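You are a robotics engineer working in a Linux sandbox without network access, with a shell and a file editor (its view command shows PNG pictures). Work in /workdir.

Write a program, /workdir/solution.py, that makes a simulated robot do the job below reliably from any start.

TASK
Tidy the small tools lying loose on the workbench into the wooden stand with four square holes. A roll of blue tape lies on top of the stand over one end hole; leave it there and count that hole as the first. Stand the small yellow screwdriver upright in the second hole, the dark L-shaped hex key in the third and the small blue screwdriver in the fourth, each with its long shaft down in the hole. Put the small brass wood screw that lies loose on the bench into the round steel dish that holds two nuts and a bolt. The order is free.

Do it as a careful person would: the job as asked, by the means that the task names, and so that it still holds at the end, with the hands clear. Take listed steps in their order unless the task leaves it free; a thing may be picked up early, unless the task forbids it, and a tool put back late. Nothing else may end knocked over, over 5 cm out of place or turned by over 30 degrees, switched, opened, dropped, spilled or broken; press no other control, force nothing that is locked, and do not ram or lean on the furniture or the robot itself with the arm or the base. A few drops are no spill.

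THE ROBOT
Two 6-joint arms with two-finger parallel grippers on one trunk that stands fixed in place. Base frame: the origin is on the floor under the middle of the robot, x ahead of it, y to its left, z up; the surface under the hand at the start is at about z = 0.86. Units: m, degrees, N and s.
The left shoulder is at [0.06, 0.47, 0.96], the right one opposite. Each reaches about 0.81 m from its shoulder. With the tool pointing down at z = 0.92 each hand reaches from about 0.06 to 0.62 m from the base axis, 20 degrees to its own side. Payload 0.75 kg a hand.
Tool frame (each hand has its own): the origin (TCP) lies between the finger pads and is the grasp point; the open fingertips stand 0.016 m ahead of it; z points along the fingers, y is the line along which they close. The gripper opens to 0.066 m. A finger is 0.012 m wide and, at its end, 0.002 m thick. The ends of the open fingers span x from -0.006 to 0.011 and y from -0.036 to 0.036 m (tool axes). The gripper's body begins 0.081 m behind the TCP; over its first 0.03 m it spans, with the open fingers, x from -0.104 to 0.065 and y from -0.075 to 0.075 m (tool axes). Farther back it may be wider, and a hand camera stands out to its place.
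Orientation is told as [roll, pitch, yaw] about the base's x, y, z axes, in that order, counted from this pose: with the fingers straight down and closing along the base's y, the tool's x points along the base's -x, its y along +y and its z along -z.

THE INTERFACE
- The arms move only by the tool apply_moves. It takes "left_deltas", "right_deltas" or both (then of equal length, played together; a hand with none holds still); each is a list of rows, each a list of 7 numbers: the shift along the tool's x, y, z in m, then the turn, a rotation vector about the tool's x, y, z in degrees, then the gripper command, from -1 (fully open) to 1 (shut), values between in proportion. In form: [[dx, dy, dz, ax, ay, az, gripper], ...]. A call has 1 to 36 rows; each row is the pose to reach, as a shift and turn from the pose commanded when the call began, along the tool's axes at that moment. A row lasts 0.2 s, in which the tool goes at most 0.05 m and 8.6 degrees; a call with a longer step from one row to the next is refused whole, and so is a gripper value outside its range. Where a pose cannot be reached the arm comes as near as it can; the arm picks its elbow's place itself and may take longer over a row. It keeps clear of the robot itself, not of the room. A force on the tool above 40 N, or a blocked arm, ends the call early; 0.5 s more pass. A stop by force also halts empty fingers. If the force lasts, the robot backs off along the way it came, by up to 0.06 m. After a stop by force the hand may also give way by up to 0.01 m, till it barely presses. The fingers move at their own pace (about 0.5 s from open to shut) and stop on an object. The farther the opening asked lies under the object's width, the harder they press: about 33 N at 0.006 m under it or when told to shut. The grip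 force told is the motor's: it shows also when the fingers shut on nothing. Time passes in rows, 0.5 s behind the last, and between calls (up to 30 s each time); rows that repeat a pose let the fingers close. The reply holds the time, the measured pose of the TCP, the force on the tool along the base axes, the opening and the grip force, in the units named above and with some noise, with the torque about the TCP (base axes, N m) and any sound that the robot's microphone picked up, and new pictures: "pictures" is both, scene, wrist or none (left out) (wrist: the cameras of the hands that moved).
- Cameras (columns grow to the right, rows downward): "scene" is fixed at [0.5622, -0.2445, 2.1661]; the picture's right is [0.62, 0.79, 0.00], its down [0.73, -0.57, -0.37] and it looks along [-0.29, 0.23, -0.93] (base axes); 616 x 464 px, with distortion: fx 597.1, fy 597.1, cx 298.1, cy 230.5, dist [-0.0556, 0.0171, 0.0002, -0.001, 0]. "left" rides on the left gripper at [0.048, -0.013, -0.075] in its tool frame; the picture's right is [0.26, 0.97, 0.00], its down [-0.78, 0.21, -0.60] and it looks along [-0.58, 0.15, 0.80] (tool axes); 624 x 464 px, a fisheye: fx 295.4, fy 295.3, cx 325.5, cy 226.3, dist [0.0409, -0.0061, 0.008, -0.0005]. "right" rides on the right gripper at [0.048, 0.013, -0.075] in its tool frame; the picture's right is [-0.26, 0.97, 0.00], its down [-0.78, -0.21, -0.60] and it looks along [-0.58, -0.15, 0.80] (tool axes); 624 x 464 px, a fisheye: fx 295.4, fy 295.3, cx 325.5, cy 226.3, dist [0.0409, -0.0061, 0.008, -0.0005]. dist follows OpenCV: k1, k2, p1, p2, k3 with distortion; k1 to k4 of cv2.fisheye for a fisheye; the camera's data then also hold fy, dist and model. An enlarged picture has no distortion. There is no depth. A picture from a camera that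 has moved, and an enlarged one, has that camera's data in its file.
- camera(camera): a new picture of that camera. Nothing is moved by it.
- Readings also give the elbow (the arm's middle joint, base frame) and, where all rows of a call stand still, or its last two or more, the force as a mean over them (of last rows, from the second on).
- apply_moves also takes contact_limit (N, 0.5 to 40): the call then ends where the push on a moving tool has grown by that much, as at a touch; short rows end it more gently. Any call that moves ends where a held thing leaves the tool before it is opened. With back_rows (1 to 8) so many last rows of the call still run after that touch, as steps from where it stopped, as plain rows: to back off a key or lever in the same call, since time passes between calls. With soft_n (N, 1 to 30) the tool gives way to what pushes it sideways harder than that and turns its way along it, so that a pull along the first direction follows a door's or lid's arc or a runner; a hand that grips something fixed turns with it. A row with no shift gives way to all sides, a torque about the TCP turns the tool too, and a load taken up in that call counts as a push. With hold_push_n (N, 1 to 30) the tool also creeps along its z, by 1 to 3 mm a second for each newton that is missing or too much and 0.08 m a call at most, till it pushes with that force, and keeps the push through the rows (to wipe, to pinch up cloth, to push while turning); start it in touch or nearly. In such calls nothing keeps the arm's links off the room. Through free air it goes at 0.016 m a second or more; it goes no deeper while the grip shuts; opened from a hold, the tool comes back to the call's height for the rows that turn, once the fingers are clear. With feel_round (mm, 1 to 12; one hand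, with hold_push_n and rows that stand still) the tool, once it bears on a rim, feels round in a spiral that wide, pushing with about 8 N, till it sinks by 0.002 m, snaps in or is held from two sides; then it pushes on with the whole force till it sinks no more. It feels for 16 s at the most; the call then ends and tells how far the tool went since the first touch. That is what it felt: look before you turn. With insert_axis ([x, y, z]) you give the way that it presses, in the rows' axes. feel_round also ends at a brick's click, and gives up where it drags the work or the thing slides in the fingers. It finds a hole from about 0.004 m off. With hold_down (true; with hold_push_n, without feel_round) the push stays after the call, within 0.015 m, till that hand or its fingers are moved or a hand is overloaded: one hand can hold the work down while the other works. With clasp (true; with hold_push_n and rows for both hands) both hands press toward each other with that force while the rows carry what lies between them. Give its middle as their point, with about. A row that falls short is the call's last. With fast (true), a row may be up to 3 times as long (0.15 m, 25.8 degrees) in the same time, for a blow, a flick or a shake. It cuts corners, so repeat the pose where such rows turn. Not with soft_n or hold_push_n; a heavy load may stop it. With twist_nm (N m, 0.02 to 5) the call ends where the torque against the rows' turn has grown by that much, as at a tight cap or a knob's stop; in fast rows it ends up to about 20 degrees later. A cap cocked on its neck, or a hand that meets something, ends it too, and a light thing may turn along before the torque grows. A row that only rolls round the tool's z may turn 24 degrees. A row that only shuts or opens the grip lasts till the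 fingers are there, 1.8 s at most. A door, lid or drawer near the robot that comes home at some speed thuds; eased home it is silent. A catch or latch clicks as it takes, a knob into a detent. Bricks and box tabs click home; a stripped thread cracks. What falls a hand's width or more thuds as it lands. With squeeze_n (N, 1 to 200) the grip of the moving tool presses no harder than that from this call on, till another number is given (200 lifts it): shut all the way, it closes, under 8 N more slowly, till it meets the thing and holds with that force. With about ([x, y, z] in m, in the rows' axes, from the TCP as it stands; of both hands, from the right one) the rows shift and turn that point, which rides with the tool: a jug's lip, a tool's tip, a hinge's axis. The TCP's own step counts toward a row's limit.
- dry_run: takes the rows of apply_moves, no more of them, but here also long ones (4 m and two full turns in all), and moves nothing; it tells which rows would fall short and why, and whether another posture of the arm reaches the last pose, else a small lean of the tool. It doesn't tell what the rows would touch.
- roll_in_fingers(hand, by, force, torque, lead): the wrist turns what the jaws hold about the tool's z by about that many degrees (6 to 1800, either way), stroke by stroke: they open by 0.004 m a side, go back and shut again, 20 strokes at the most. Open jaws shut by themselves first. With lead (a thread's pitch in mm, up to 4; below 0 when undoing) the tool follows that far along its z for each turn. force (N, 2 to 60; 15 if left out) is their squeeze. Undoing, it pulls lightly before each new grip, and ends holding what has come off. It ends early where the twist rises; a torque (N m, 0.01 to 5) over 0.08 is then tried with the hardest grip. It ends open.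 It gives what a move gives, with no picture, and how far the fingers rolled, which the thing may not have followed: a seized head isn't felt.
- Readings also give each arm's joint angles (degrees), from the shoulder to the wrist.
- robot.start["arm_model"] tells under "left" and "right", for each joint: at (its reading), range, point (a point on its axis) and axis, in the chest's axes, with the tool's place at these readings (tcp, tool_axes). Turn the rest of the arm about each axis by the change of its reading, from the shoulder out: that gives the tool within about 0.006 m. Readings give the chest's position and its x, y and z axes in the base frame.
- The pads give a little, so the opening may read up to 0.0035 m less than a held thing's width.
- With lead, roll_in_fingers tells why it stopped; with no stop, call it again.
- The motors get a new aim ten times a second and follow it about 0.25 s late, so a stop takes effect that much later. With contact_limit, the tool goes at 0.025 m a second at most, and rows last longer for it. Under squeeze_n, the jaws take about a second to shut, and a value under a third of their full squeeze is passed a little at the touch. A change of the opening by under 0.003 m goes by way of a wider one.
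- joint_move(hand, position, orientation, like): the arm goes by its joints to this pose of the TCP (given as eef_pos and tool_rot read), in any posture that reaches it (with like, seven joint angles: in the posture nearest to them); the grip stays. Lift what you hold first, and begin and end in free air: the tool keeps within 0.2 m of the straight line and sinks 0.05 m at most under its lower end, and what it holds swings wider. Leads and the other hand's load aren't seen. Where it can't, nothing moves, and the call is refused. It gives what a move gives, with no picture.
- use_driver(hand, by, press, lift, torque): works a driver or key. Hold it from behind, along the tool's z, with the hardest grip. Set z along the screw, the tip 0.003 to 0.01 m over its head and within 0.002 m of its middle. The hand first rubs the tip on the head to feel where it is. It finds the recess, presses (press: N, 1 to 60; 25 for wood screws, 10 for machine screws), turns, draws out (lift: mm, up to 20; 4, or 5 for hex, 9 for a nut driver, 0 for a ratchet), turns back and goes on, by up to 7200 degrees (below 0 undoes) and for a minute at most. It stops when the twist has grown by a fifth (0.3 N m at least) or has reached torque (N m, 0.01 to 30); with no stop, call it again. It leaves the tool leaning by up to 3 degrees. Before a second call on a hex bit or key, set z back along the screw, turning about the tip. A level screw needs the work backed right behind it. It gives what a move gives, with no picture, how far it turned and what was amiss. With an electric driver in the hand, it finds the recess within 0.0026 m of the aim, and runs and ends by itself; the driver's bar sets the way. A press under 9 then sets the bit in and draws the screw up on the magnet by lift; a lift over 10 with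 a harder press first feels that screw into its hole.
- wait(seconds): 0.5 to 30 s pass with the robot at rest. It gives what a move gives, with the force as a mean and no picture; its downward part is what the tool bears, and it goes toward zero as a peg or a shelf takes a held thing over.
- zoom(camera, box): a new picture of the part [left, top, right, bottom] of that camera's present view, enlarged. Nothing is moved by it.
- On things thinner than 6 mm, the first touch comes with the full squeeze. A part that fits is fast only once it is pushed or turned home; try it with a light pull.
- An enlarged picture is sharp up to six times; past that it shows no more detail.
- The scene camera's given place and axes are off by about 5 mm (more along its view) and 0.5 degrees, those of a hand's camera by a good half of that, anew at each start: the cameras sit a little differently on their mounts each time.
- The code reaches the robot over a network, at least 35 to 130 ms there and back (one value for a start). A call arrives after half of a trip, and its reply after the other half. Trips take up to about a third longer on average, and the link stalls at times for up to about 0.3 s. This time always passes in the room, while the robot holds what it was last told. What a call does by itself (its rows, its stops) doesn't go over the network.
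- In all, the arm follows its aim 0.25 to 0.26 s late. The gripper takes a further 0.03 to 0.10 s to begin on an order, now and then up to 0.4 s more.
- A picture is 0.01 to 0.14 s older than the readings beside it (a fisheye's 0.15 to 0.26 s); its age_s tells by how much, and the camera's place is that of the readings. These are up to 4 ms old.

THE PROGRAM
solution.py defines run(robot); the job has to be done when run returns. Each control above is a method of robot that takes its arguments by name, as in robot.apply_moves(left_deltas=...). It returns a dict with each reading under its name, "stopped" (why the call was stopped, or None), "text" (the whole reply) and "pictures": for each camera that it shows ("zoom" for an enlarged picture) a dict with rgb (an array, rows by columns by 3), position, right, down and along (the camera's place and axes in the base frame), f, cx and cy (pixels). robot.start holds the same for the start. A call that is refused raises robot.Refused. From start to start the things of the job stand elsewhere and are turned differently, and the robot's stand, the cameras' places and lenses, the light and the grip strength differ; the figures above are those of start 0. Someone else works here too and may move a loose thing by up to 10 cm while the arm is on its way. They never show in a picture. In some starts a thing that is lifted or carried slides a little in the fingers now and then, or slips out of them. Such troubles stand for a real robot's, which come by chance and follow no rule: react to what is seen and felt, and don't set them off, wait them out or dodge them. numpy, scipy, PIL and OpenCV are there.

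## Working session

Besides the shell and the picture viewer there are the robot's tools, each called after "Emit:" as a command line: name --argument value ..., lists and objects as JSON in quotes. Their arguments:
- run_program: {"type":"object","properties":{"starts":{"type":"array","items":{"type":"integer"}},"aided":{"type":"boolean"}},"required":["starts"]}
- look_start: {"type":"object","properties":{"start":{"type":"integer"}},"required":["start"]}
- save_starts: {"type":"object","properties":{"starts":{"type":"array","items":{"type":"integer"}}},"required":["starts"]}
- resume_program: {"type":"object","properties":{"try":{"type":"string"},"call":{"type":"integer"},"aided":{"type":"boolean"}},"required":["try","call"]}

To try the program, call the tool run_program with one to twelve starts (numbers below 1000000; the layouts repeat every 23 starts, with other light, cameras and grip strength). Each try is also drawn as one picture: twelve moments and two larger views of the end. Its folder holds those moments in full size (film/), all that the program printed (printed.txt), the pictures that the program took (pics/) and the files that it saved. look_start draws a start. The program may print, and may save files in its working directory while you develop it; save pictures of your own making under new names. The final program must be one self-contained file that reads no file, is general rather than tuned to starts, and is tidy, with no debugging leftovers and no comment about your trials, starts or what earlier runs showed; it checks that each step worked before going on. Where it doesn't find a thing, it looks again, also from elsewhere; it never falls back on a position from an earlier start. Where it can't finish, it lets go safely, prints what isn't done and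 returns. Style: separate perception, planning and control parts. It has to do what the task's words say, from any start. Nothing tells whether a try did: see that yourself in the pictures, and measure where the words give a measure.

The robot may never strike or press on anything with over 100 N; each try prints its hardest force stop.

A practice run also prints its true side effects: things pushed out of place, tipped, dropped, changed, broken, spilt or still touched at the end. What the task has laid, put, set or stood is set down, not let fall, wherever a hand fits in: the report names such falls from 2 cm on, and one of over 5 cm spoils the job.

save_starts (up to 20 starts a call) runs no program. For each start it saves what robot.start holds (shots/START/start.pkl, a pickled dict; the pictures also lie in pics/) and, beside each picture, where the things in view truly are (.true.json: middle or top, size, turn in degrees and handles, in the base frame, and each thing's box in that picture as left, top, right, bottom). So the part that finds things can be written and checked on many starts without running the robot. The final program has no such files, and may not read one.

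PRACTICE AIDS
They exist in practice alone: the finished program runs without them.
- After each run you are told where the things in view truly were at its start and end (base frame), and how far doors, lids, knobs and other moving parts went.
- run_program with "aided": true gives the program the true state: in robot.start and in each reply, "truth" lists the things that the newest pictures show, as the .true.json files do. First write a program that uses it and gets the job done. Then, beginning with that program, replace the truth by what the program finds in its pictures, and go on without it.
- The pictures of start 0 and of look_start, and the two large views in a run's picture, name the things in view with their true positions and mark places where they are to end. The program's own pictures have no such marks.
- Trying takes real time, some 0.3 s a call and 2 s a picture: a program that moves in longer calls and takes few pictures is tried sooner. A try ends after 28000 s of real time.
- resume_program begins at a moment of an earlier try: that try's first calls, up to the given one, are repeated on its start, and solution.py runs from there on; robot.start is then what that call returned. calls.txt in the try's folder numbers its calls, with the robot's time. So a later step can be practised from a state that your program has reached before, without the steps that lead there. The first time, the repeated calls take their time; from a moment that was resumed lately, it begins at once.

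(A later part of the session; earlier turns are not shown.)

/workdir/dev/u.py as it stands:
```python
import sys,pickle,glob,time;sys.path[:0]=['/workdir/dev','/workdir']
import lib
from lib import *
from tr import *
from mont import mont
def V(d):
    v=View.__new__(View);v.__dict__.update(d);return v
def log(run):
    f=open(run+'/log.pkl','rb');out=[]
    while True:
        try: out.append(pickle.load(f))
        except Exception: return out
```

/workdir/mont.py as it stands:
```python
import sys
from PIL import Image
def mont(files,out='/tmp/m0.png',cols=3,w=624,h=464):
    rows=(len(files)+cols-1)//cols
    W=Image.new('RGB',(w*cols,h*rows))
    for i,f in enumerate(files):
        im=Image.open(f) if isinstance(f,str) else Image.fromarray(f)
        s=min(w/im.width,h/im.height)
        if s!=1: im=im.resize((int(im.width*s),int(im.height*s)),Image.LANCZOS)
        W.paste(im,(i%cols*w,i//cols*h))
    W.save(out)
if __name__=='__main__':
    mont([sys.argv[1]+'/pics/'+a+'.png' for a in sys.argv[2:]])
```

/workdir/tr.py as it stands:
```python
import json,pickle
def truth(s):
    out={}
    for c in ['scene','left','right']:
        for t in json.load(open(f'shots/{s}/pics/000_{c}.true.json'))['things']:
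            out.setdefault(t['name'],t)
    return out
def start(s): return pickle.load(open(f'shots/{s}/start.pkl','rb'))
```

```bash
        routes = {hand: np.array([self.joints(hand), *route]) for hand, route in routes.items()}
        tracks = {hand: self.arms[hand].commands(route, step) for hand, route in routes.items()}
        return self.play({hand: track + track[-1:] * 2 for hand, track in tracks.items()}, **options)

    def travel(self, routes, step=0.03):
        """Follows routes through free air."""
        before = {hand: [self.joints(hand), *route] for hand, route in routes.items()}
        if not self.follow(routes, step):
            raise Mishap(f"a move was stopped: {self.reply['stopped'] or 'out of reach'}")
        for hand, route in before.items():
            last = route[0]
            for joints in route[:-1]:
                last = np.where(np.abs(joints - route[-1]) > np.radians(0.3), joints, last)
            self.arms[hand].learn(last, route[-1], self.joints(hand))

    def straight(self, hand, goal):
        """The joint angles along the straight line to a pose."""
        start, chain = self.tool(hand), self.calibration.chains[hand]
        route = [chain.solve(blend(start, goal, share)) for share in np.linspace(0, 1, 7)[1:]]
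        if any(joints is None for joints in route) or np.abs(np.diff([self.joints(hand), *route], axis=0)).max() > 0.8:
            raise Mishap("a pose is out of reach")
        return {hand: [np.clip(joints, *(chain.limits + [0.01, -0.01]).T) for joints in route]}

    def settle(self, hand, goal, tolerance=0.0015, step=0.015):
        """Goes straight to a pose in free air and corrects what the joints fall short."""
        for _ in range(4):
            distance, angle = gap(self.tool(hand), goal)
            if distance < tolerance and angle < 400 * tolerance:
                break
            self.travel(self.straight(hand, goal), step)
            dbg("settle", hand, distance, (self.tool(hand) - goal)[:3, 3] * 1000, gap(self.tool(hand), goal)[1], np.degrees(self.arms[hand].sag).round(2))

    def approach(self, hand, goal, **options):
        """Goes slowly and straight to a pose at which the hand or its load may touch something."""
        return self.follow(self.straight(hand, goal), 0.005, **options)

    def grip(self, hand, opening):
        """Sets the fingers' opening; 0 grips."""
        self.arms[hand].opening = opening
        self.play({hand: [self.arms[hand].command] * 4})
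E
cat > src/g_job.py <<'E'


# ======================================================================================
# The job
# ======================================================================================

# Poses of the left hand as x, y, z, yaw, pitch and roll; the right hand takes their mirror images.
LOOKING_POSES = ((0.3, 0.17, 1.08, 0, 20, 0), (0.42, 0.17, 1.06, 0, 0, -10), (0.46, 0.2, 1.08, -50, 20, 0),
                 (0.46, 0.24, 1.07, 40, 10, -15), (0.4, 0.25, 1.12, 0, 35, 0), (0.36, 0.3, 1.04, -30, 30, 15),
                 (0.52, 0.32, 1.06, -90, 10, 0), (0.5, 0.3, 1.1, -15, 15, 20), (0.3, 0.36, 1.1, -40, 20, -15),
                 (0.3, 0.26, 1.04, 20, 0, 0))
PARKING_POSE = (0.22, 0.68, 1.16, 50, 10, 0)
TRIES_PER_THING = 7


def mirrored(hand, values):
    x, y, z, yaw, pitch, roll = values
    return pose(attitude(SIDE[hand] * yaw, pitch, SIDE[hand] * roll), [x, SIDE[hand] * y, z])


class Job:
    """The steps of the job, each checked before the next."""

    def __init__(self, robot):
        self.rig = Rig(robot)
        self.planner = Planner(self.rig.calibration)
        self.scene = None
        self.grasp = None

    # Moving

    def route(self, hand, tool, ignore=None):
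        goal = self.rig.calibration.chains[hand].solve(tool)
        holding = self.grasp is not None and self.grasp.hand == hand
        other = self.planner.body(OTHER[hand], self.rig.joints(OTHER[hand]), FULL_OPENING)
        opening = max(self.rig.opening(hand), self.rig.arms[hand].opening)
        route = goal is not None and self.planner.route(hand, self.rig.joints(hand), goal, opening, other=other,
                                                        load=self.grasp.load() if holding else None, ignore=ignore)
        if not route:
            raise Mishap("no free route was found")
        return route

    def go(self, hand, tool, ignore=None):
        self.rig.travel({hand: self.route(hand, tool, ignore)})

    def park(self, hands=tuple(SIDE)):
        for hand in sorted(hands, key=lambda hand: -SIDE[hand] * self.rig.tool(hand)[1, 3]):
            if gap(self.rig.tool(hand), mirrored(hand, PARKING_POSE))[0] > 0.06:
                self.go(hand, mirrored(hand, PARKING_POSE))

    # Looking

    def overview(self):
        """Enlarged views of the whole bench from the scene camera."""
        return [view for x in (0.31, 0.56) for y in (-0.45, -0.21, 0.03, 0.27, 0.51)
                for view in self.rig.zoom("scene", np.array([x, y, BENCH_Z]), np.array([0.14, 0.135, 0]))]

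    def get_to_know(self):
        """Looks at the bench from many sides, calibrates the arms and cameras on that and maps the scene."""
        rig = self.rig
        shots = [rig.shot(hand, rig.reply["pictures"][hand]) for hand in SIDE]
        for rise in (0, 0.03):
            for values in (*LOOKING_POSES, PARKING_POSE):
                rig.travel({hand: [rig.arms[hand].chain.solve(shifted(mirrored(hand, values), rise * UP))]
                            for hand in SIDE})
                if values != PARKING_POSE:
                    shots += [(hand, rig.look(hand), rig.joints(hand)) for hand in SIDE]
            overview = self.overview()
            if rig.calibration.fit(shots + [("scene", view, None) for view in overview]):
                break
        views = [view for _, view, _ in shots]
        stand = first_found(map(find_stand, [overview, *zip(views)]))
        if stand is None:
            raise Mishap("the stand was not found")
        edge = find_bench_edge(whole_bench(overview, BENCH_Z, 0.001))
        self.scene = Scene(stand, first_found(map(find_dish, [overview, *zip(views)])), edge)
        self.scene.lying = find_lying(overview, KINDS, edge)
        self.scene.clutter = Clutter(views + overview, edge, self.is_known)
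        self.planner = Planner(rig.calibration, self.scene)

    def is_known(self, spots):
        points = spots.reshape(-1, 3)
        known = fixture_distance(self.scene, points) < 0.012
        for kind, frame in self.scene.lying.items():
            known |= cdist(points, place(frame, spheres_of(kind)[0])).min(1) < kind.radius + 0.015
        return known.reshape(spots.shape[:-1])

    def survey(self):
        """Looks anew, with the arms out of the way, where the things lie that are not yet put away."""
        self.park()
        overview = self.overview()
        self.scene.lying = find_lying(overview, set(KINDS) - self.scene.stowed, self.scene.edge)
        self.scene.dish = first_found([find_dish(overview), self.scene.dish])

    # Handling

    def sight(self, grasp, frame):
        """The frame of the thing under the hand as its camera sees it, or None if it does not lie there."""
        kind = grasp.kind
        score, seen = refit([self.rig.look(grasp.hand)], kind, frame)
        _, aside, _ = place(inverse(frame), place(seen, [grasp.grip, 0, 0]))
        dbg("sight", score, place(inverse(frame), place(seen, [grasp.grip, 0, 0])) * 1000 - [grasp.grip * 1000, 0, 0], np.degrees(wrap(bearing(seen) - bearing(frame))))
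        if score < 0.35:
            return None
        pads = place(frame, [grasp.grip, aside, 0])
        return level_frame(pads - grasp.grip * heading(bearing(seen)), bearing(seen))

    def pick(self, grasp):
        rig, hand, kind = self.rig, grasp.hand, grasp.kind
        frame = self.scene.lying[kind]
        rig.arms[hand].opening = grasp.opening
        self.go(hand, shifted(grasp.tool(frame), HOVER * UP))
        for height in (HOVER, 0.012):
            rig.settle(hand, shifted(grasp.tool(frame), height * UP))
            frame = self.sight(grasp, frame)
            if frame is None:
                raise Mishap(f"the {kind.name} is not where it was seen")
        rig.settle(hand, shifted(grasp.tool(frame), 0.01 * UP))
        rig.approach(hand, shifted(grasp.tool(frame), (0 if kind.handle else -0.003) * UP))
        dbg("down", (rig.tool(hand) - grasp.tool(frame))[:3, 3] * 1000, rig.reply[hand + "_contact_force"])
        rig.grip(hand, 0)
        dbg("gripped", rig.opening(hand), (rig.tool(hand) - grasp.tool(frame))[:3, 3] * 1000)
        if not self.holds(grasp):
            raise Mishap(f"the fingers missed the {kind.name}")
        self.grasp = grasp
        del self.scene.lying[kind]
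        rig.travel(rig.straight(hand, shifted(rig.tool(hand), LIFT * UP)), 0.012)
        dbg("lifted", rig.opening(hand), rig.look(hand) and 0)
        self.check_hold()
        return frame

    def holds(self, grasp):
        width = 2 * grasp.kind.radius if grasp.kind.handle else grasp.kind.shaft_width
        return max(width - 0.009, 0.0005) < self.rig.opening(grasp.hand) < width + 0.005

    def check_hold(self):
        if not self.holds(self.grasp):
            raise Mishap(f"the {self.grasp.kind.name} slipped out of the fingers")

    def release(self, opening):
        hand = self.grasp.hand
        self.rig.grip(hand, min(self.rig.opening(hand) + 0.007, opening))
        self.rig.grip(hand, opening)
        self.grasp = None

    def lay(self, spot, opening):
        """Sets the held thing down level at a spot and lifts the hand off."""
        hand, tool = self.grasp.hand, self.grasp.tool(spot)
        self.go(hand, shifted(tool, LIFT * UP))
        self.rig.settle(hand, shifted(tool, 0.04 * UP), 0.003)
        self.rig.settle(hand, shifted(tool, 0.012 * UP), 0.002)
        self.check_hold()
        self.rig.approach(hand, shifted(tool, 0.001 * UP))
        self.release(opening)
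        self.rig.travel(self.rig.straight(hand, shifted(tool, LIFT * UP)), 0.012)

    def put_in_dish(self, frame, contents):
        ending = self.planner.dish_spot(self.grasp, frame, contents)
        if ending is None:
            raise Mishap("no place in the dish is in reach")
        self.lay(ending[1], 0.016)

    def measure_hold(self):
        """Lets the free hand's camera see how the thing sits in the fingers."""
        grasp, tool = self.grasp, self.rig.tool(self.grasp.hand)
        frame = tool @ grasp.held
        half = np.array([0.04, 0.04, grasp.kind.length / 2 + 0.02])
        for view in self.rig.zoom(OTHER[grasp.hand], middle_of(grasp.kind, frame), half):
            score, seen = refit_held(view, grasp.kind, frame, grasp.grip)
            dbg("held", score, middle_of(grasp.kind, seen), np.degrees(np.arccos(-seen[2, 0])))
            if score > 0.35:
                grasp.held = inverse(tool) @ seen
                return True
        return False

    def stand_up(self):
        """Brings the held tool over its hole, lowers it in and lets go."""
        rig, grasp = self.rig, self.grasp
        hand, kind = grasp.hand, grasp.kind
        mouth = hole_middle(self.scene.stand, HOLE_NUMBERS[kind])
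        azimuth = self.planner.insertion(grasp)[1]

        def tool_at(height):
            return grasp.tool(upright(kind, mouth + height * UP, azimuth))

        self.go(hand, tool_at(ENTRY + 0.01))
        self.check_hold()
        lookouts = self.planner.lookouts(OTHER[hand], hand, [tool_at(ENTRY), tool_at(-0.06)], mouth + 0.06 * UP)
        rig.arms[OTHER[hand]].opening = FULL_OPENING
        self.go(OTHER[hand], lookouts[0])
        for height in (ENTRY, 0.012):
            rig.settle(hand, tool_at(height))
            self.measure_hold()
        depth = deepest(grasp, mouth, azimuth)
        for height in (0.01, -0.02, 0.02 - depth):
            rig.settle(hand, tool_at(height), 0.002, 0.01)
            dbg("view", rig.zoom(OTHER[hand], mouth + 0.04 * UP, np.array([0.04, 0.04, 0.07])) and rig.zoom("scene", mouth + 0.04 * UP, np.array([0.07, 0.07, 0.07])) and 0)
        self.check_hold()
        rig.approach(hand, tool_at(-depth))
        dbg("in", depth, (rig.tool(hand) - tool_at(-depth))[:3, 3] * 1000, rig.reply[hand + "_contact_force"])
        self.release(grasp.opening)
        rig.travel(rig.straight(hand, shifted(tool_at(-depth) @ BACK_OFF, 0.02 * UP)), 0.012)
        dbg("view", rig.zoom(OTHER[hand], mouth + 0.04 * UP, np.array([0.04, 0.04, 0.07])) and 0)

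    def put_away(self, kind):
        frame = self.scene.lying[kind]
        grasp = self.planner.stowing_grasp(kind, frame)
        if grasp is None:
            plan = self.planner.restaging(kind, frame)
            if plan is None:
                raise Mishap(f"no hand can get at the {kind.name}")
            dbg("restage", plan[0].hand, plan[0].cost, middle_of(kind, plan[1]), np.degrees(bearing(plan[1])))
            self.pick(plan[0])
            self.lay(plan[1], plan[0].opening)
            return
        dbg("grasp", kind.name, grasp.hand, grasp.cost, grasp.held[:3, 0], grasp.opening)
        if kind is SCREW:
            contents = dish_contents(self.rig.zoom("scene", self.scene.dish, np.array([0.08, 0.08, 0.03])),
                                     self.scene.dish)
            self.put_in_dish(self.pick(grasp), contents)
        else:
            self.pick(grasp)
            self.stand_up()
        self.scene.stowed.add(kind)

    def recover(self):
        """After a mishap: frees the hands and lifts them clear."""
        self.grasp = None
        for hand in SIDE:
            if self.rig.arms[hand].opening == 0:
                self.rig.grip(hand, self.rig.opening(hand) + 0.012)
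            if self.rig.tool(hand)[2, 3] < BENCH_Z + LIFT:
                self.rig.follow(self.rig.straight(hand, shifted(self.rig.tool(hand), HOVER * UP)), 0.015)

    def run(self):
        self.get_to_know()
        for kind in KINDS:
            for _ in range(3):
                if kind in self.scene.stowed or kind not in self.scene.lying:
                    break
                try:
                    self.put_away(kind)
                except Mishap as mishap:
                    print(f"Trying again: {mishap}.")
                    self.recover()
                self.survey()


def first_found(results):
    return next((result for result in results if result is not None), None)


def run(robot):
    Job(robot).run()
E
python build.py && cat > dev/t2.py <<'E'
from u import *
N={'blue screwdriver':BLUE,'stout hex key':HEX_KEY,'yellow screwdriver':YELLOW,'brass wood screw':SCREW}
class C:
    def __init__(s,c): s.c=np.array(c)
    def distance(s,p):
        d=[]
        for dx,dy,hx,hy,h in ((.105,.025,.045,.1,.06),(.105,-.16,.045,.06,.11),(.102,.30,.03,.1,.035)):
            d.append(block_distance(abs(p[:,0]-s.c[0]-dx)-hx,abs(p[:,1]-s.c[1]-dy)-hy,p[:,2]-.86-h))
        return np.min(d,0)
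for s in range(23):
    t={**truth(s+23 if s<17 else s),**truth(s)};cal=Calibration(start(s));c=t['tool stand']['centre']
    sc=Scene(level_frame([c[0],c[1]+.095,.95],-np.pi/2),np.array([*t['steel parts dish']['centre'][:2],DISH_RIM]),np.array([0,c[0]-.205]),C(c))
    for n,k in N.items():
        if n in t: a=np.radians(t[n]['yaw']);sc.lying[k]=level_frame(np.array([*t[n]['centre'][:2],.86+k.radius])-heading(a)*k.length/2,a)
    P=Planner(cal,sc);out=[];t0=time.time()
    for k in KINDS:
        if k not in sc.lying: out.append('?');continue
        for flip in (0,1):
            f=sc.lying[k]@(level_frame([k.length,0,0],np.pi) if flip else np.eye(4))
            g=P.stowing_grasp(k,f)
            if g is None:
                r=P.restaging(k,f);out.append('NONE' if r is None else 'stage%.1f'%r[0].cost)
            else:
                o=g.hand[0]+'%.1f'%g.cost
                if k is not SCREW:
                    az=P.insertion(g)[1];m=hole_middle(sc.stand,HOLE_NUMBERS[k]);T=lambda h:g.tool(upright(k,m+h*UP,az))
                    L=P.lookouts(OTHER[g.hand],g.hand,[T(ENTRY),T(-.06)],m+.06*UP)
                    r=P.route(g.hand,P.reach(g.hand,shifted(g.tool(f),LIFT*UP)),P.reach(g.hand,T(ENTRY+.01)),.02,load=g.load(),ignore=k)
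                    o+='/%d/L%d%s'%(np.degrees(az),len(L),'' if r else '/NOROUTE')
                out.append(o)
        sc.stowed.add(k);del sc.lying[k];out.append('|')
    print(s,*out,round(time.time()-t0))
E
python dev/t2.py
```

```text
0 r0.0/0/L28 stage0.0 | r0.0/0/L29 l1.6/0/L30 | r0.0/0/L27 r3.6/0/L33 | l0.0 l1.1 | 3
1 l0.0/0/L23 stage1.6 | l1.6/0/L24 stage1.4 | r0.0/0/L22 r0.0/0/L22 | l0.4 l0.0 | 3
2 r0.0/0/L28 r5.9/0/L34 | l0.0/0/L29 l5.4/0/L34 | stage0.4 r0.7/0/L27 | l0.0 l1.4 | 3
3 r3.7/0/L20 r0.0/0/L26 | l0.1/0/L24 l1.0/0/L24 | r0.0/0/L22 r0.0/0/L22 | l2.1 l3.1 | 2
4 l5.2/0/L28 stage3.9 | l1.0/-12/L29 l0.9/-12/L29 | r0.0/0/L21 stage4.1 | l1.2 l1.0 | 4
5 r0.3/0/L28 l0.3/-12/L36 | stage1.4 l1.6/0/L30 | r0.0/0/L27 r0.3/0/L27 | l1.4 l1.3 | 2
6 l0.2/0/L27 r2.8/0/L32 | l0.0/0/L25 l0.0/0/L25 | r0.3/0/L22 r0.4/0/L21 | l2.2 l2.6 | 2
7 l0.0/0/L23 stage1.2 | l0.1/0/L22 l0.0/0/L22 | r0.0/0/L22 r0.0/0/L22 | l1.6 l2.0 | 3
8 l0.0/0/L29 stage0.4 | l0.0/0/L29 l3.7/0/L34 | r0.0/0/L28 r0.3/0/L28 | l0.0 l0.4 | 3
9 stage4.6 l3.0/0/L32 | l0.0/0/L25 l0.0/0/L25 | r1.2/0/L22 r0.4/0/L21 | l9.2 l8.5 | 3
10 l5.4/-12/L27 l0.0/0/L27 | l0.4/0/L25 l0.7/0/L25 | r0.0/0/L22 r3.8/0/L17 | l2.9 l3.0 | 2
11 stage0.4 r0.0/0/L28 | l1.5/0/L30 r5.0/0/L34 | r1.2/0/L27 r0.2/0/L27 | l2.4 l2.8 | 3
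12 l7.4/0/L21 l6.0/0/L32 | l1.3/0/L25 l3.5/0/L19 | r1.4/0/L22 r0.0/0/L22 | l0.0 l0.0 | 2
13 l0.0/0/L26 stage0.0 | stage1.0 l0.0/0/L23 | r0.2/0/L26 r0.4/0/L25 | l0.0 l0.4 | 3
14 r0.0/0/L23 stage0.4 | stage1.6 l1.3/0/L27 | r0.0/0/L23 stage0.4 | l0.4 l0.0 | 3
15 r0.6/0/L28 stage3.1 | l1.0/0/L29 l1.0/0/L29 | r0.0/0/L27 stage4.4 | l3.8 l3.8 | 4
16 r0.8/0/L28 stage3.1 | l0.0/0/L29 stage0.0 | r0.0/0/L27 stage4.7 | l1.9 l2.0 | 4
17 l0.0/0/L23 stage1.2 | l0.3/0/L23 l0.9/0/L24 | r0.0/0/L22 r0.0/0/L22 | l0.4 l0.0 | 2
18 l6.7/0/L32 r0.6/0/L26 | l0.0/0/L24 stage1.0 | r0.0/0/L22 r0.0/0/L22 | l0.0 l0.0 | 2Traceback (most recent call last):
  File "/workdir/dev/t2.py", line 11, in <module>
    t={**truth(s+23 if s<17 else s),**truth(s)};cal=Calibration(start(s));c=t['tool stand']['centre']
                                                                            ~^^^^^^^^^^^^^^
KeyError: 'tool stand'
```

Emit:
run_program --starts '[0]' --aided true

```text
start 0: the program ran to its end; ended at 252 s after 152 calls; force stops 0; side effects: none; picture: runs/006_start0/film.png
truly, at the start (base frame, m): blue screwdriver middle [0.313, -0.223, 0.868], turned -17.0 degrees; fourth hole of the tool stand top [0.4, -0.126, 0.872], turned -90.0 degrees; stout hex key middle [0.263, -0.106, 0.863], turned -9.0 degrees; third hole of the tool stand top [0.4, -0.059, 0.872], turned -90.0 degrees; yellow screwdriver middle [0.23, 0.179, 0.87], turned 112.0 degrees; brass wood screw middle [0.37, 0.209, 0.863], turned -39.0 degrees; steel parts dish middle [0.286, 0.36, 0.881], turned -93.0 degrees; insulating tape middle [0.4, 0.075, 0.959], turned -90.0 degrees; tool stand middle [0.4, -0.02, 0.905], turned -90.0 degrees; nail middle [0.505, -0.18, 0.946], slid to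 0.0 (shut 0.0, open 0.029); right screw middle [0.505, -0.035, 0.909], turned to 0.0 degrees (shut -1080.0, open 0.0); left screw middle [0.505, 0.045, 0.917], turned to -1080.0 degrees (shut -1080.0, open 0.0); nut middle [0.269, 0.345, 0.878], turned -83.0 degrees; beech block with a brass plate middle [0.505, 0.005, 0.883], turned -90.0 degrees; bolt middle [0.308, 0.359, 0.883], turned -93.0 degrees; nut middle [0.269, 0.373, 0.878], turned -88.0 degrees
truly, at the end (base frame, m): blue screwdriver middle [0.406, -0.132, 0.949], turned 135.0 degrees; stout hex key middle [0.263, -0.106, 0.863], turned -9.0 degrees; third hole of the tool stand top [0.4, -0.059, 0.872], turned -90.0 degrees; yellow screwdriver middle [0.396, 0.008, 0.944], turned -2.0 degrees; brass wood screw middle [0.37, 0.209, 0.863], turned -39.0 degrees; steel parts dish middle [0.286, 0.36, 0.881], turned -93.0 degrees; vice jaw middle [0.203, -0.78, 0.93], slid to 0.0 (shut 0.0, open 0.08); oak chisel middle [0.238, 0.716, 0.901], turned 21.0 degrees; big screwdriver middle [0.205, 0.642, 0.896], turned -172.0 degrees; orange pliers middle [0.261, 0.744, 0.899], turned -155.0 degrees; orange pliers handle middle [0.244, 0.744, 0.898], turned to 0.0 degrees (shut 0.0, open 28.0); rusty bolster middle [0.262, 0.776, 0.906], turned 179.0 degrees; tool tub middle [0.234, 0.75, 0.902], turned -90.0 degrees; long chisel middle [0.248, 0.642, 0.887], turned 180.0 degrees; wide chisel middle [0.235, 0.696, 0.882], turned 178.0 degrees; split chisel handle middle [0.165, 0.671, 0.884], turned 6.0 degrees
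truly, parts that move: nail slides from 0 (shut) to 29 (open) mm: 0 at the start, 0 to 0 on the way, 0 at the end; right screw turns from -1080 (shut) to 0 (open) degrees: 0 at the start, 0 to 0 on the way, 0 at the end; left screw turns from -1080 (shut) to 0 (open) degrees: -1080 at the start, -1080 to -1080 on the way, -1080 at the end; left screw thread slides from -8 (shut) to 0 (open) mm: -7.5 at the start, -7.5 to -7.5 on the way, -7.5 at the end; vice jaw slides from 0 (shut) to 80 (open) mm: 0 at the start, 0 to 0 on the way, 0 at the end; orange pliers handle turns from 0 (shut) to 28 (open) degrees: 0 at the start, 0 to 0 on the way, 0 at the end; vice screw bar turns from 0 (shut) to 200 (open) degrees: 0 at the start, 0 to 0 on the way, 0 at the end
  . [80] view 0
  . [81] in 0.077 [0.524 0.208 1.96 ] [0.6, 5.0, 6.4]
  . [85] view 0
  . [100] search blue screwdriver [0.86 0.63 0.56 0.13 0.12]
  . [100] found 0.8834 [ 0.307 -0.226  0.869] -17.0
  . [100] search hex key [0.45 0.44 0.42 0.42 0.42 0.42]
  . [100] found 0.7075 [0.466 0.348 0.863] -90.0
  . [100] search brass screw [0.42 0.42 0.4  0.4  0.35 0.19]
  . [100] dish 0.7046 [0.281 0.359 0.902]
  . [100] grasp blue screwdriver right 0.0 [-0.866  0.     0.5  ] 0.04
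  . [102] settle right 0.0143 [-0.312  0.036 -0.173] 0.308 [ 0.09  0.19 -0.12 -0.06  0.05 -0.05]
  . [103] sight 0.7544 [-0.  1.  0.] 0.0
  . [104] settle right 0.0328 [0.253 0.771 0.936] 0.3077 [ 0.03  0.24 -0.05  0.18 -0.05 -0.06]
  . [105] sight 0.6522 [-1.498 -0.88   0.   ] 0.5
  . [106] settle right 0.0034 [-0.392  0.353  0.596] 0.1476 [-0.04  0.28 -0.08  0.27 -0.13 -0.16]
  . [107] down [-0.555  0.916 -0.54 ] [-2.1, -0.2, 8.0]
  . [108] gripped 0.016 [ 0.022  1.57  -0.532]
  . [110] lifted 0.016 0
  . [115] settle right 0.0113 [-0.213  0.728  1.712] 0.4828 [-0.08  0.03 -0.17 -0.32 -0.12 -0.32]
  . [116] settle right 0.0019 [0.778 0.561 1.088] 0.3209 [-0.01 -0.    0.04 -0.26 -0.02  0.09]
  . [117] handle 0.6092 -1.0 0.0019 0.003
  . [117] shaft 0.8383 -0.75 0.0022
  . [117] held 0.6092 [ 0.394 -0.128  1.052] 0.881
  . [118] settle right 0.0121 [-0.639 -0.499  0.026] 0.1521 [-0.06  0.2  -0.26 -0.21  0.12 -0.04]
  . [119] handle 0.5874 0.0 0.0 0.0008
  . [119] shaft 0.8173 0.0 0.0004
  . [119] held 0.5874 [ 0.394 -0.129  1.04 ] 0.0808
  . [120] settle right 0.0023 [ 0.27  -0.558 -1.187] 0.1709 [ 0.06  0.22 -0.35 -0.25  0.33 -0.01]
  . [122] view 0
  . [123] settle right 0.0288 [ 0.692 -0.838  1.775] 0.266 [ 0.09  0.33 -0.29 -0.07  0.18  0.16]
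  . [124] settle right 0.0021 [-0.88   0.822 -3.205] 0.161 [-0.09 -0.02 -0.45  0.01  0.15 -0.5 ]
  . [125] settle right 0.0034 [-0.048 -0.078 -2.389] 0.5691 [-0.01 -0.13 -0.38 -0.47  0.15 -0.07]
  . [126] settle right 0.0024 [ 0.396 -0.151  1.451] 0.1315 [ 0.01 -0.05 -0.33 -0.41  0.13  0.04]
  . [128] view 0
  . [129] settle right 0.0385 [-0.018  1.414  3.388] 0.5866 [-0.13  0.09 -0.13 -0.01  0.08 -0.12]
  . [130] settle right 0.0037 [ 0.248 -1.255 -0.929] 0.1008 [-0.05  0.13 -0.47  0.13  0.2  -0.26]
  . [132] view 0
  . [133] in 0.077 [0.437 0.59  1.249] [0.4, 2.3, 5.8]
  . [137] view 0
  . [152] search hex key [0.44 0.44 0.42 0.42 0.42 0.42]
  . [152] search brass screw [0.4  0.4  0.38 0.38 0.32 0.2 ]
  . [152] dish 0.7046 [0.281 0.359 0.902]
```

```bash
cd /workdir && ls runs src && grep -v settle runs/006_start0/printed.txt | head -50
```

```text
runs:
003_start0
004_start3
004_start6
005_start1
005_start19
006_start0

src:
a_geometry.py
b_calibration.py
c_detection.py
e_planning.py
f_control.py
g_job.py
  . [41] calibration [(1741, 0.83), (3330, 0.94), (1388, 0.96)] [-1.  -0.9 -0.   0.1 -0.3 -0.7  1.  -0.7] 0.8574 jitter [0.24  0.337 0.343 0.268 0.263 0.191]
  . [41] [-0.27  0.07  0.31  1.98  1.07  0.18  0.83 -0.01  0.24 -2.77  1.28  1.93] [-0.4 -0.   0.1 -0.5 -2.3  1.8] [ 0.1 -0.1  0.1  0.9 -2.8 -3.6] [ 0.6  0.2  0.1 -7.7 -1.1  5.9] [ 1.608  1.68   0.563  0.499  0.184 -0.371]
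  . [41] stand 0.9627
  . [41] dish 0.6915 [0.281 0.358 0.902]
  . [41] search blue screwdriver [0.86 0.63 0.57 0.12 0.11 0.1 ]
  . [41] found 0.8854 [ 0.306 -0.225  0.869] -17.0
  . [41] search yellow screwdriver [0.78 0.5  0.45]
  . [41] found 0.7743 [0.226 0.178 0.87 ] 109.5
  . [41] search hex key [0.45 0.44 0.42 0.42 0.42 0.42]
  . [41] search brass screw [0.42 0.42 0.41 0.4  0.32 0.19]
  . [41] grasp yellow screwdriver right 0.0 [-0.866  0.     0.5  ] 0.04
  . [48] sight 0.6503 [ 3.997 -0.995  0.   ] 1.5
  . [51] sight 0.5595 [3.002 0.099 0.   ] 0.5
  . [54] down [-0.39   0.353  1.994] [0.8, 1.8, 5.6]
  . [55] gripped 0.0164 [-0.458  1.471  1.656]
  . [57] lifted 0.0164 0
  . [63] handle 0.6041 0.0 -0.0012 -0.0004
  . [63] shaft 0.6597 0.25 -0.0004
  . [63] held 0.6041 [0.396 0.006 1.047] 0.3256
  . [65] handle 0.5975 0.0 0.0 0.0
  . [65] shaft 0.5936 1.0 -0.0016
  . [65] held 0.5975 [0.395 0.006 1.034] 1.0622
  . [71] view 0
  . [76] view 0
  . [80] view 0
  . [81] in 0.077 [0.524 0.208 1.96 ] [0.6, 5.0, 6.4]
  . [85] view 0
  . [100] search blue screwdriver [0.86 0.63 0.56 0.13 0.12]
  . [100] found 0.8834 [ 0.307 -0.226  0.869] -17.0
  . [100] search hex key [0.45 0.44 0.42 0.42 0.42 0.42]
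  . [100] found 0.7075 [0.466 0.348 0.863] -90.0
  . [100] search brass screw [0.42 0.42 0.4  0.4  0.35 0.19]
  . [100] dish 0.7046 [0.281 0.359 0.902]
  . [100] grasp blue screwdriver right 0.0 [-0.866  0.     0.5  ] 0.04
  . [103] sight 0.7544 [-0.  1.  0.] 0.0
  . [105] sight 0.6522 [-1.498 -0.88   0.   ] 0.5
  . [107] down [-0.555  0.916 -0.54 ] [-2.1, -0.2, 8.0]
  . [108] gripped 0.016 [ 0.022  1.57  -0.532]
  . [110] lifted 0.016 0
  . [117] handle 0.6092 -1.0 0.0019 0.003
  . [117] shaft 0.8383 -0.75 0.0022
  . [117] held 0.6092 [ 0.394 -0.128  1.052] 0.881
  . [119] handle 0.5874 0.0 0.0 0.0008
  . [119] shaft 0.8173 0.0 0.0004
  . [119] held 0.5874 [ 0.394 -0.129  1.04 ] 0.0808
  . [122] view 0
  . [128] view 0
  . [132] view 0
  . [133] in 0.077 [0.437 0.59  1.249] [0.4, 2.3, 5.8]
  . [137] view 0
```

View /workdir/runs/006_start0/film.png

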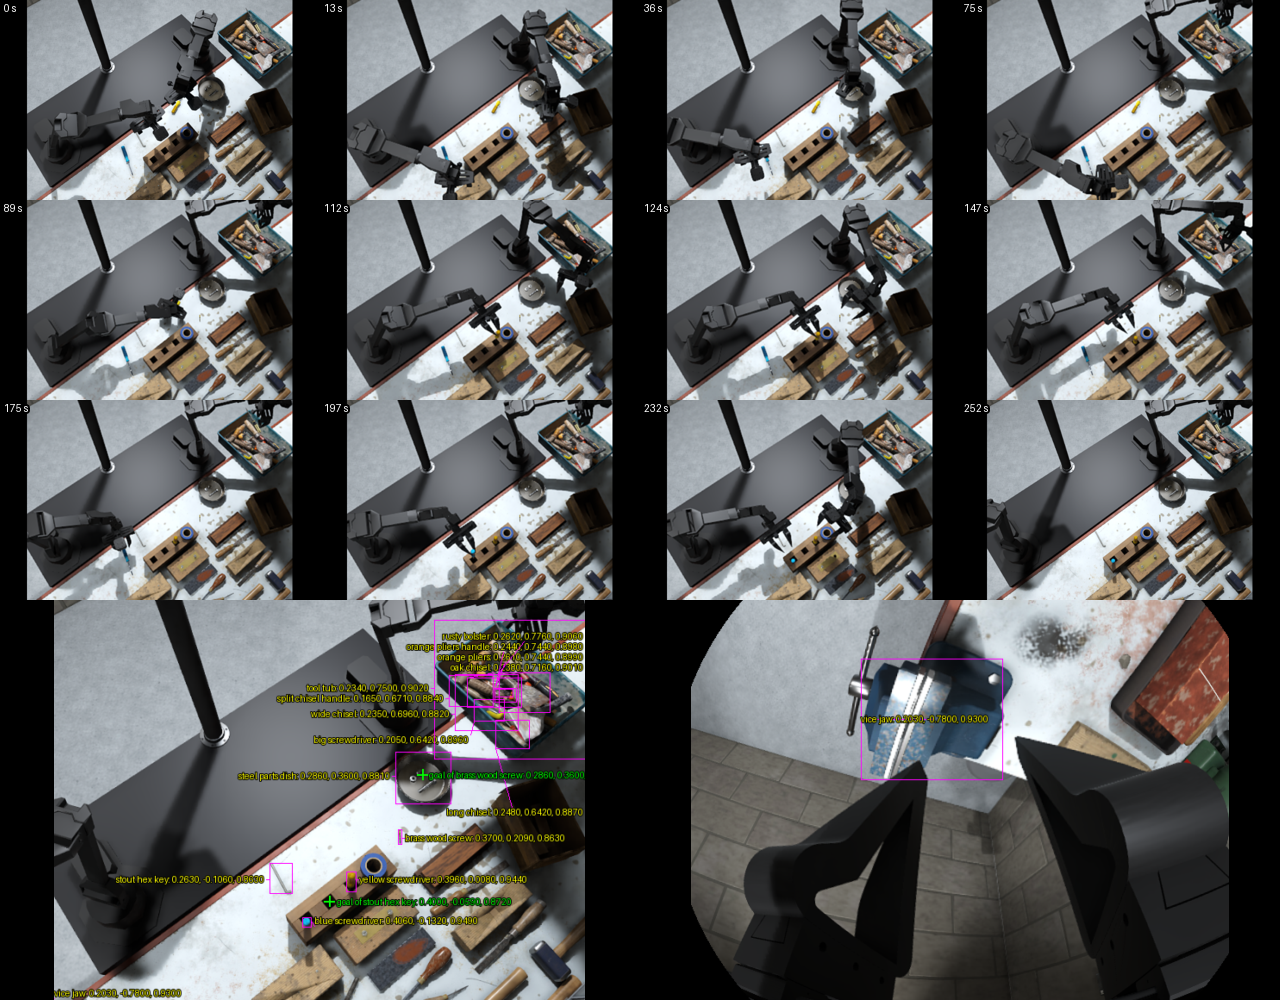

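```bash
cd /workdir && ls runs/006_start0/pics | head -50 | tr '\n' ' '; du -sh runs/006_start0; python - <<'E'
import sys;sys.path.insert(0,'dev')
from u import *
from PIL import Image
L=log('runs/006_start0')
print(np.abs(np.array(Image.open('runs/006_start0/pics/033_zoom.png')).astype(int)-L[33][2]['pictures']['zoom']['rgb']).max(), L[33][2]['pictures']['zoom']['rgb'].shape)
E
python mont.py runs/006_start0 033_zoom 034_zoom 035_zoom 048_right 063_zoom 085_zoom
```

```text
000_left.json 000_left.png 000_right.json 000_right.png 000_scene.json 000_scene.png 002_left.json 002_left.png 003_right.json 003_right.png 006_left.json 006_left.png 007_right.json 007_right.png 009_left.json 009_left.png 010_right.json 010_right.png 013_left.json 013_left.png 014_right.json 014_right.png 016_left.json 016_left.png 017_right.json 017_right.png 020_left.json 020_left.png 021_right.json 021_right.png 023_left.json 023_left.png 024_right.json 024_right.png 027_left.json 027_left.png 028_right.json 028_right.png 030_left.json 030_left.png 031_right.json 031_right.png 034_left.json 034_left.png 035_right.json 035_right.png 038_zoom.json 038_zoom.png 039_zoom.json 039_zoom.png 105M	runs/006_start0Traceback (most recent call last):
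  File "<stdin>", line 5, in <module>
    fp = builtins.open(filename, "rb")
FileNotFoundError: [Errno 2] No such file or directory: 'runs/006_start0/pics/033_zoom.png'
Traceback (most recent call last):
  File "/workdir/mont.py", line 13, in <module>
    mont([sys.argv[1]+'/pics/'+a+'.png' for a in sys.argv[2:]])
    ~~~~^^^^^^^^^^^^^^^^^^^^^^^^^^^^^^^^^^^^^^^^^^^^^^^^^^^^^^^
  File "/workdir/mont.py", line 7, in mont
    im=Image.open(f) if isinstance(f,str) else Image.fromarray(f)
       ~~~~~~~~~~^^^
FileNotFoundError: [Errno 2] No such file or directory: 'runs/006_start0/pics/033_zoom.png'
```

View /tmp/m0.png

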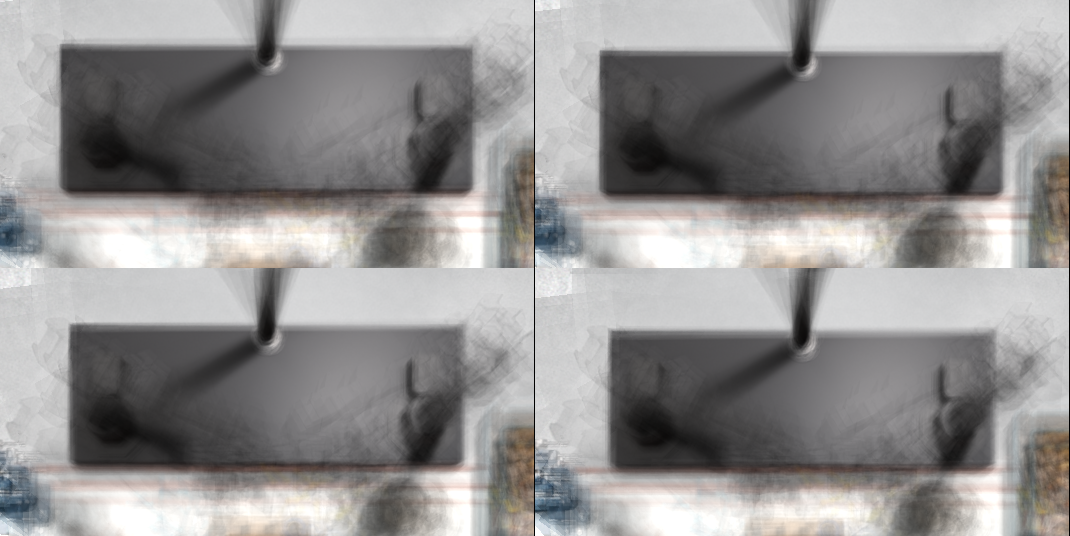

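```bash
cd /workdir && ls runs/006_start0/pics | grep png | sed 's/.png//' | tr '\n' ' '; head -45 runs/006_start0/calls.txt | tr '\n' ';'; python - <<'E'
import sys;sys.path.insert(0,'dev')
from u import *
L=log('runs/006_start0')
P=lambda i:list(L[i][2]['pictures'].values())[0]['rgb']
mont([P(i) for i in (33,34,35,48,63,85)])
E
```

```text
000_left 000_right 000_scene 002_left 003_right 006_left 007_right 009_left 010_right 013_left 014_right 016_left 017_right 020_left 021_right 023_left 024_right 027_left 028_right 030_left 031_right 034_left 035_right 038_zoom 039_zoom 040_zoom 041_zoom 042_zoom 043_zoom 044_zoom 045_zoom 046_zoom 047_zoom 056_right 060_right 067_right 075_zoom 078_zoom 084_zoom 085_zoom 089_zoom 090_zoom 094_zoom 095_zoom 101_zoom 109_zoom 110_zoom 111_zoom 112_zoom 113_zoom 114_zoom 115_zoom 116_zoom 117_zoom 118_zoom 122_right 124_right 130_right 139_zoom 141_zoom 143_zoom 144_zoom 150_zoom 151_zoom 154_zoom 155_zoom 161_zoom 168_zoom 169_zoom 170_zoom 171_zoom 172_zoom 173_zoom 174_zoom 175_zoom 176_zoom 177_zoom 1 2.4 s apply_moves;2 2.5 s camera;3 2.5 s camera;4 5.1 s apply_moves;5 5.2 s camera;6 5.2 s camera;7 8.7 s apply_moves;8 8.7 s camera;9 8.8 s camera;10 13.4 s apply_moves;11 13.4 s camera;12 13.5 s camera;13 16.7 s apply_moves;14 16.8 s camera;15 16.8 s camera;16 19.4 s apply_moves;17 19.5 s camera;18 19.6 s camera;19 23.8 s apply_moves;20 23.8 s camera;21 23.9 s camera;22 28.3 s apply_moves;23 28.3 s camera;24 28.4 s camera;25 31.8 s apply_moves;26 31.9 s camera;27 31.9 s camera;28 35.9 s apply_moves;29 36.0 s camera;30 36.1 s camera;31 41.1 s apply_moves;32 41.1 s zoom;33 41.2 s zoom;34 41.2 s zoom;35 41.3 s zoom;36 41.4 s zoom;37 41.5 s zoom;38 41.5 s zoom;39 41.6 s zoom;40 41.7 s zoom;41 41.7 s zoom;42 75.4 s apply_moves;43 80.4 s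 apply_moves;44 82.4 s apply_moves;45 83.7 s apply_moves;
```

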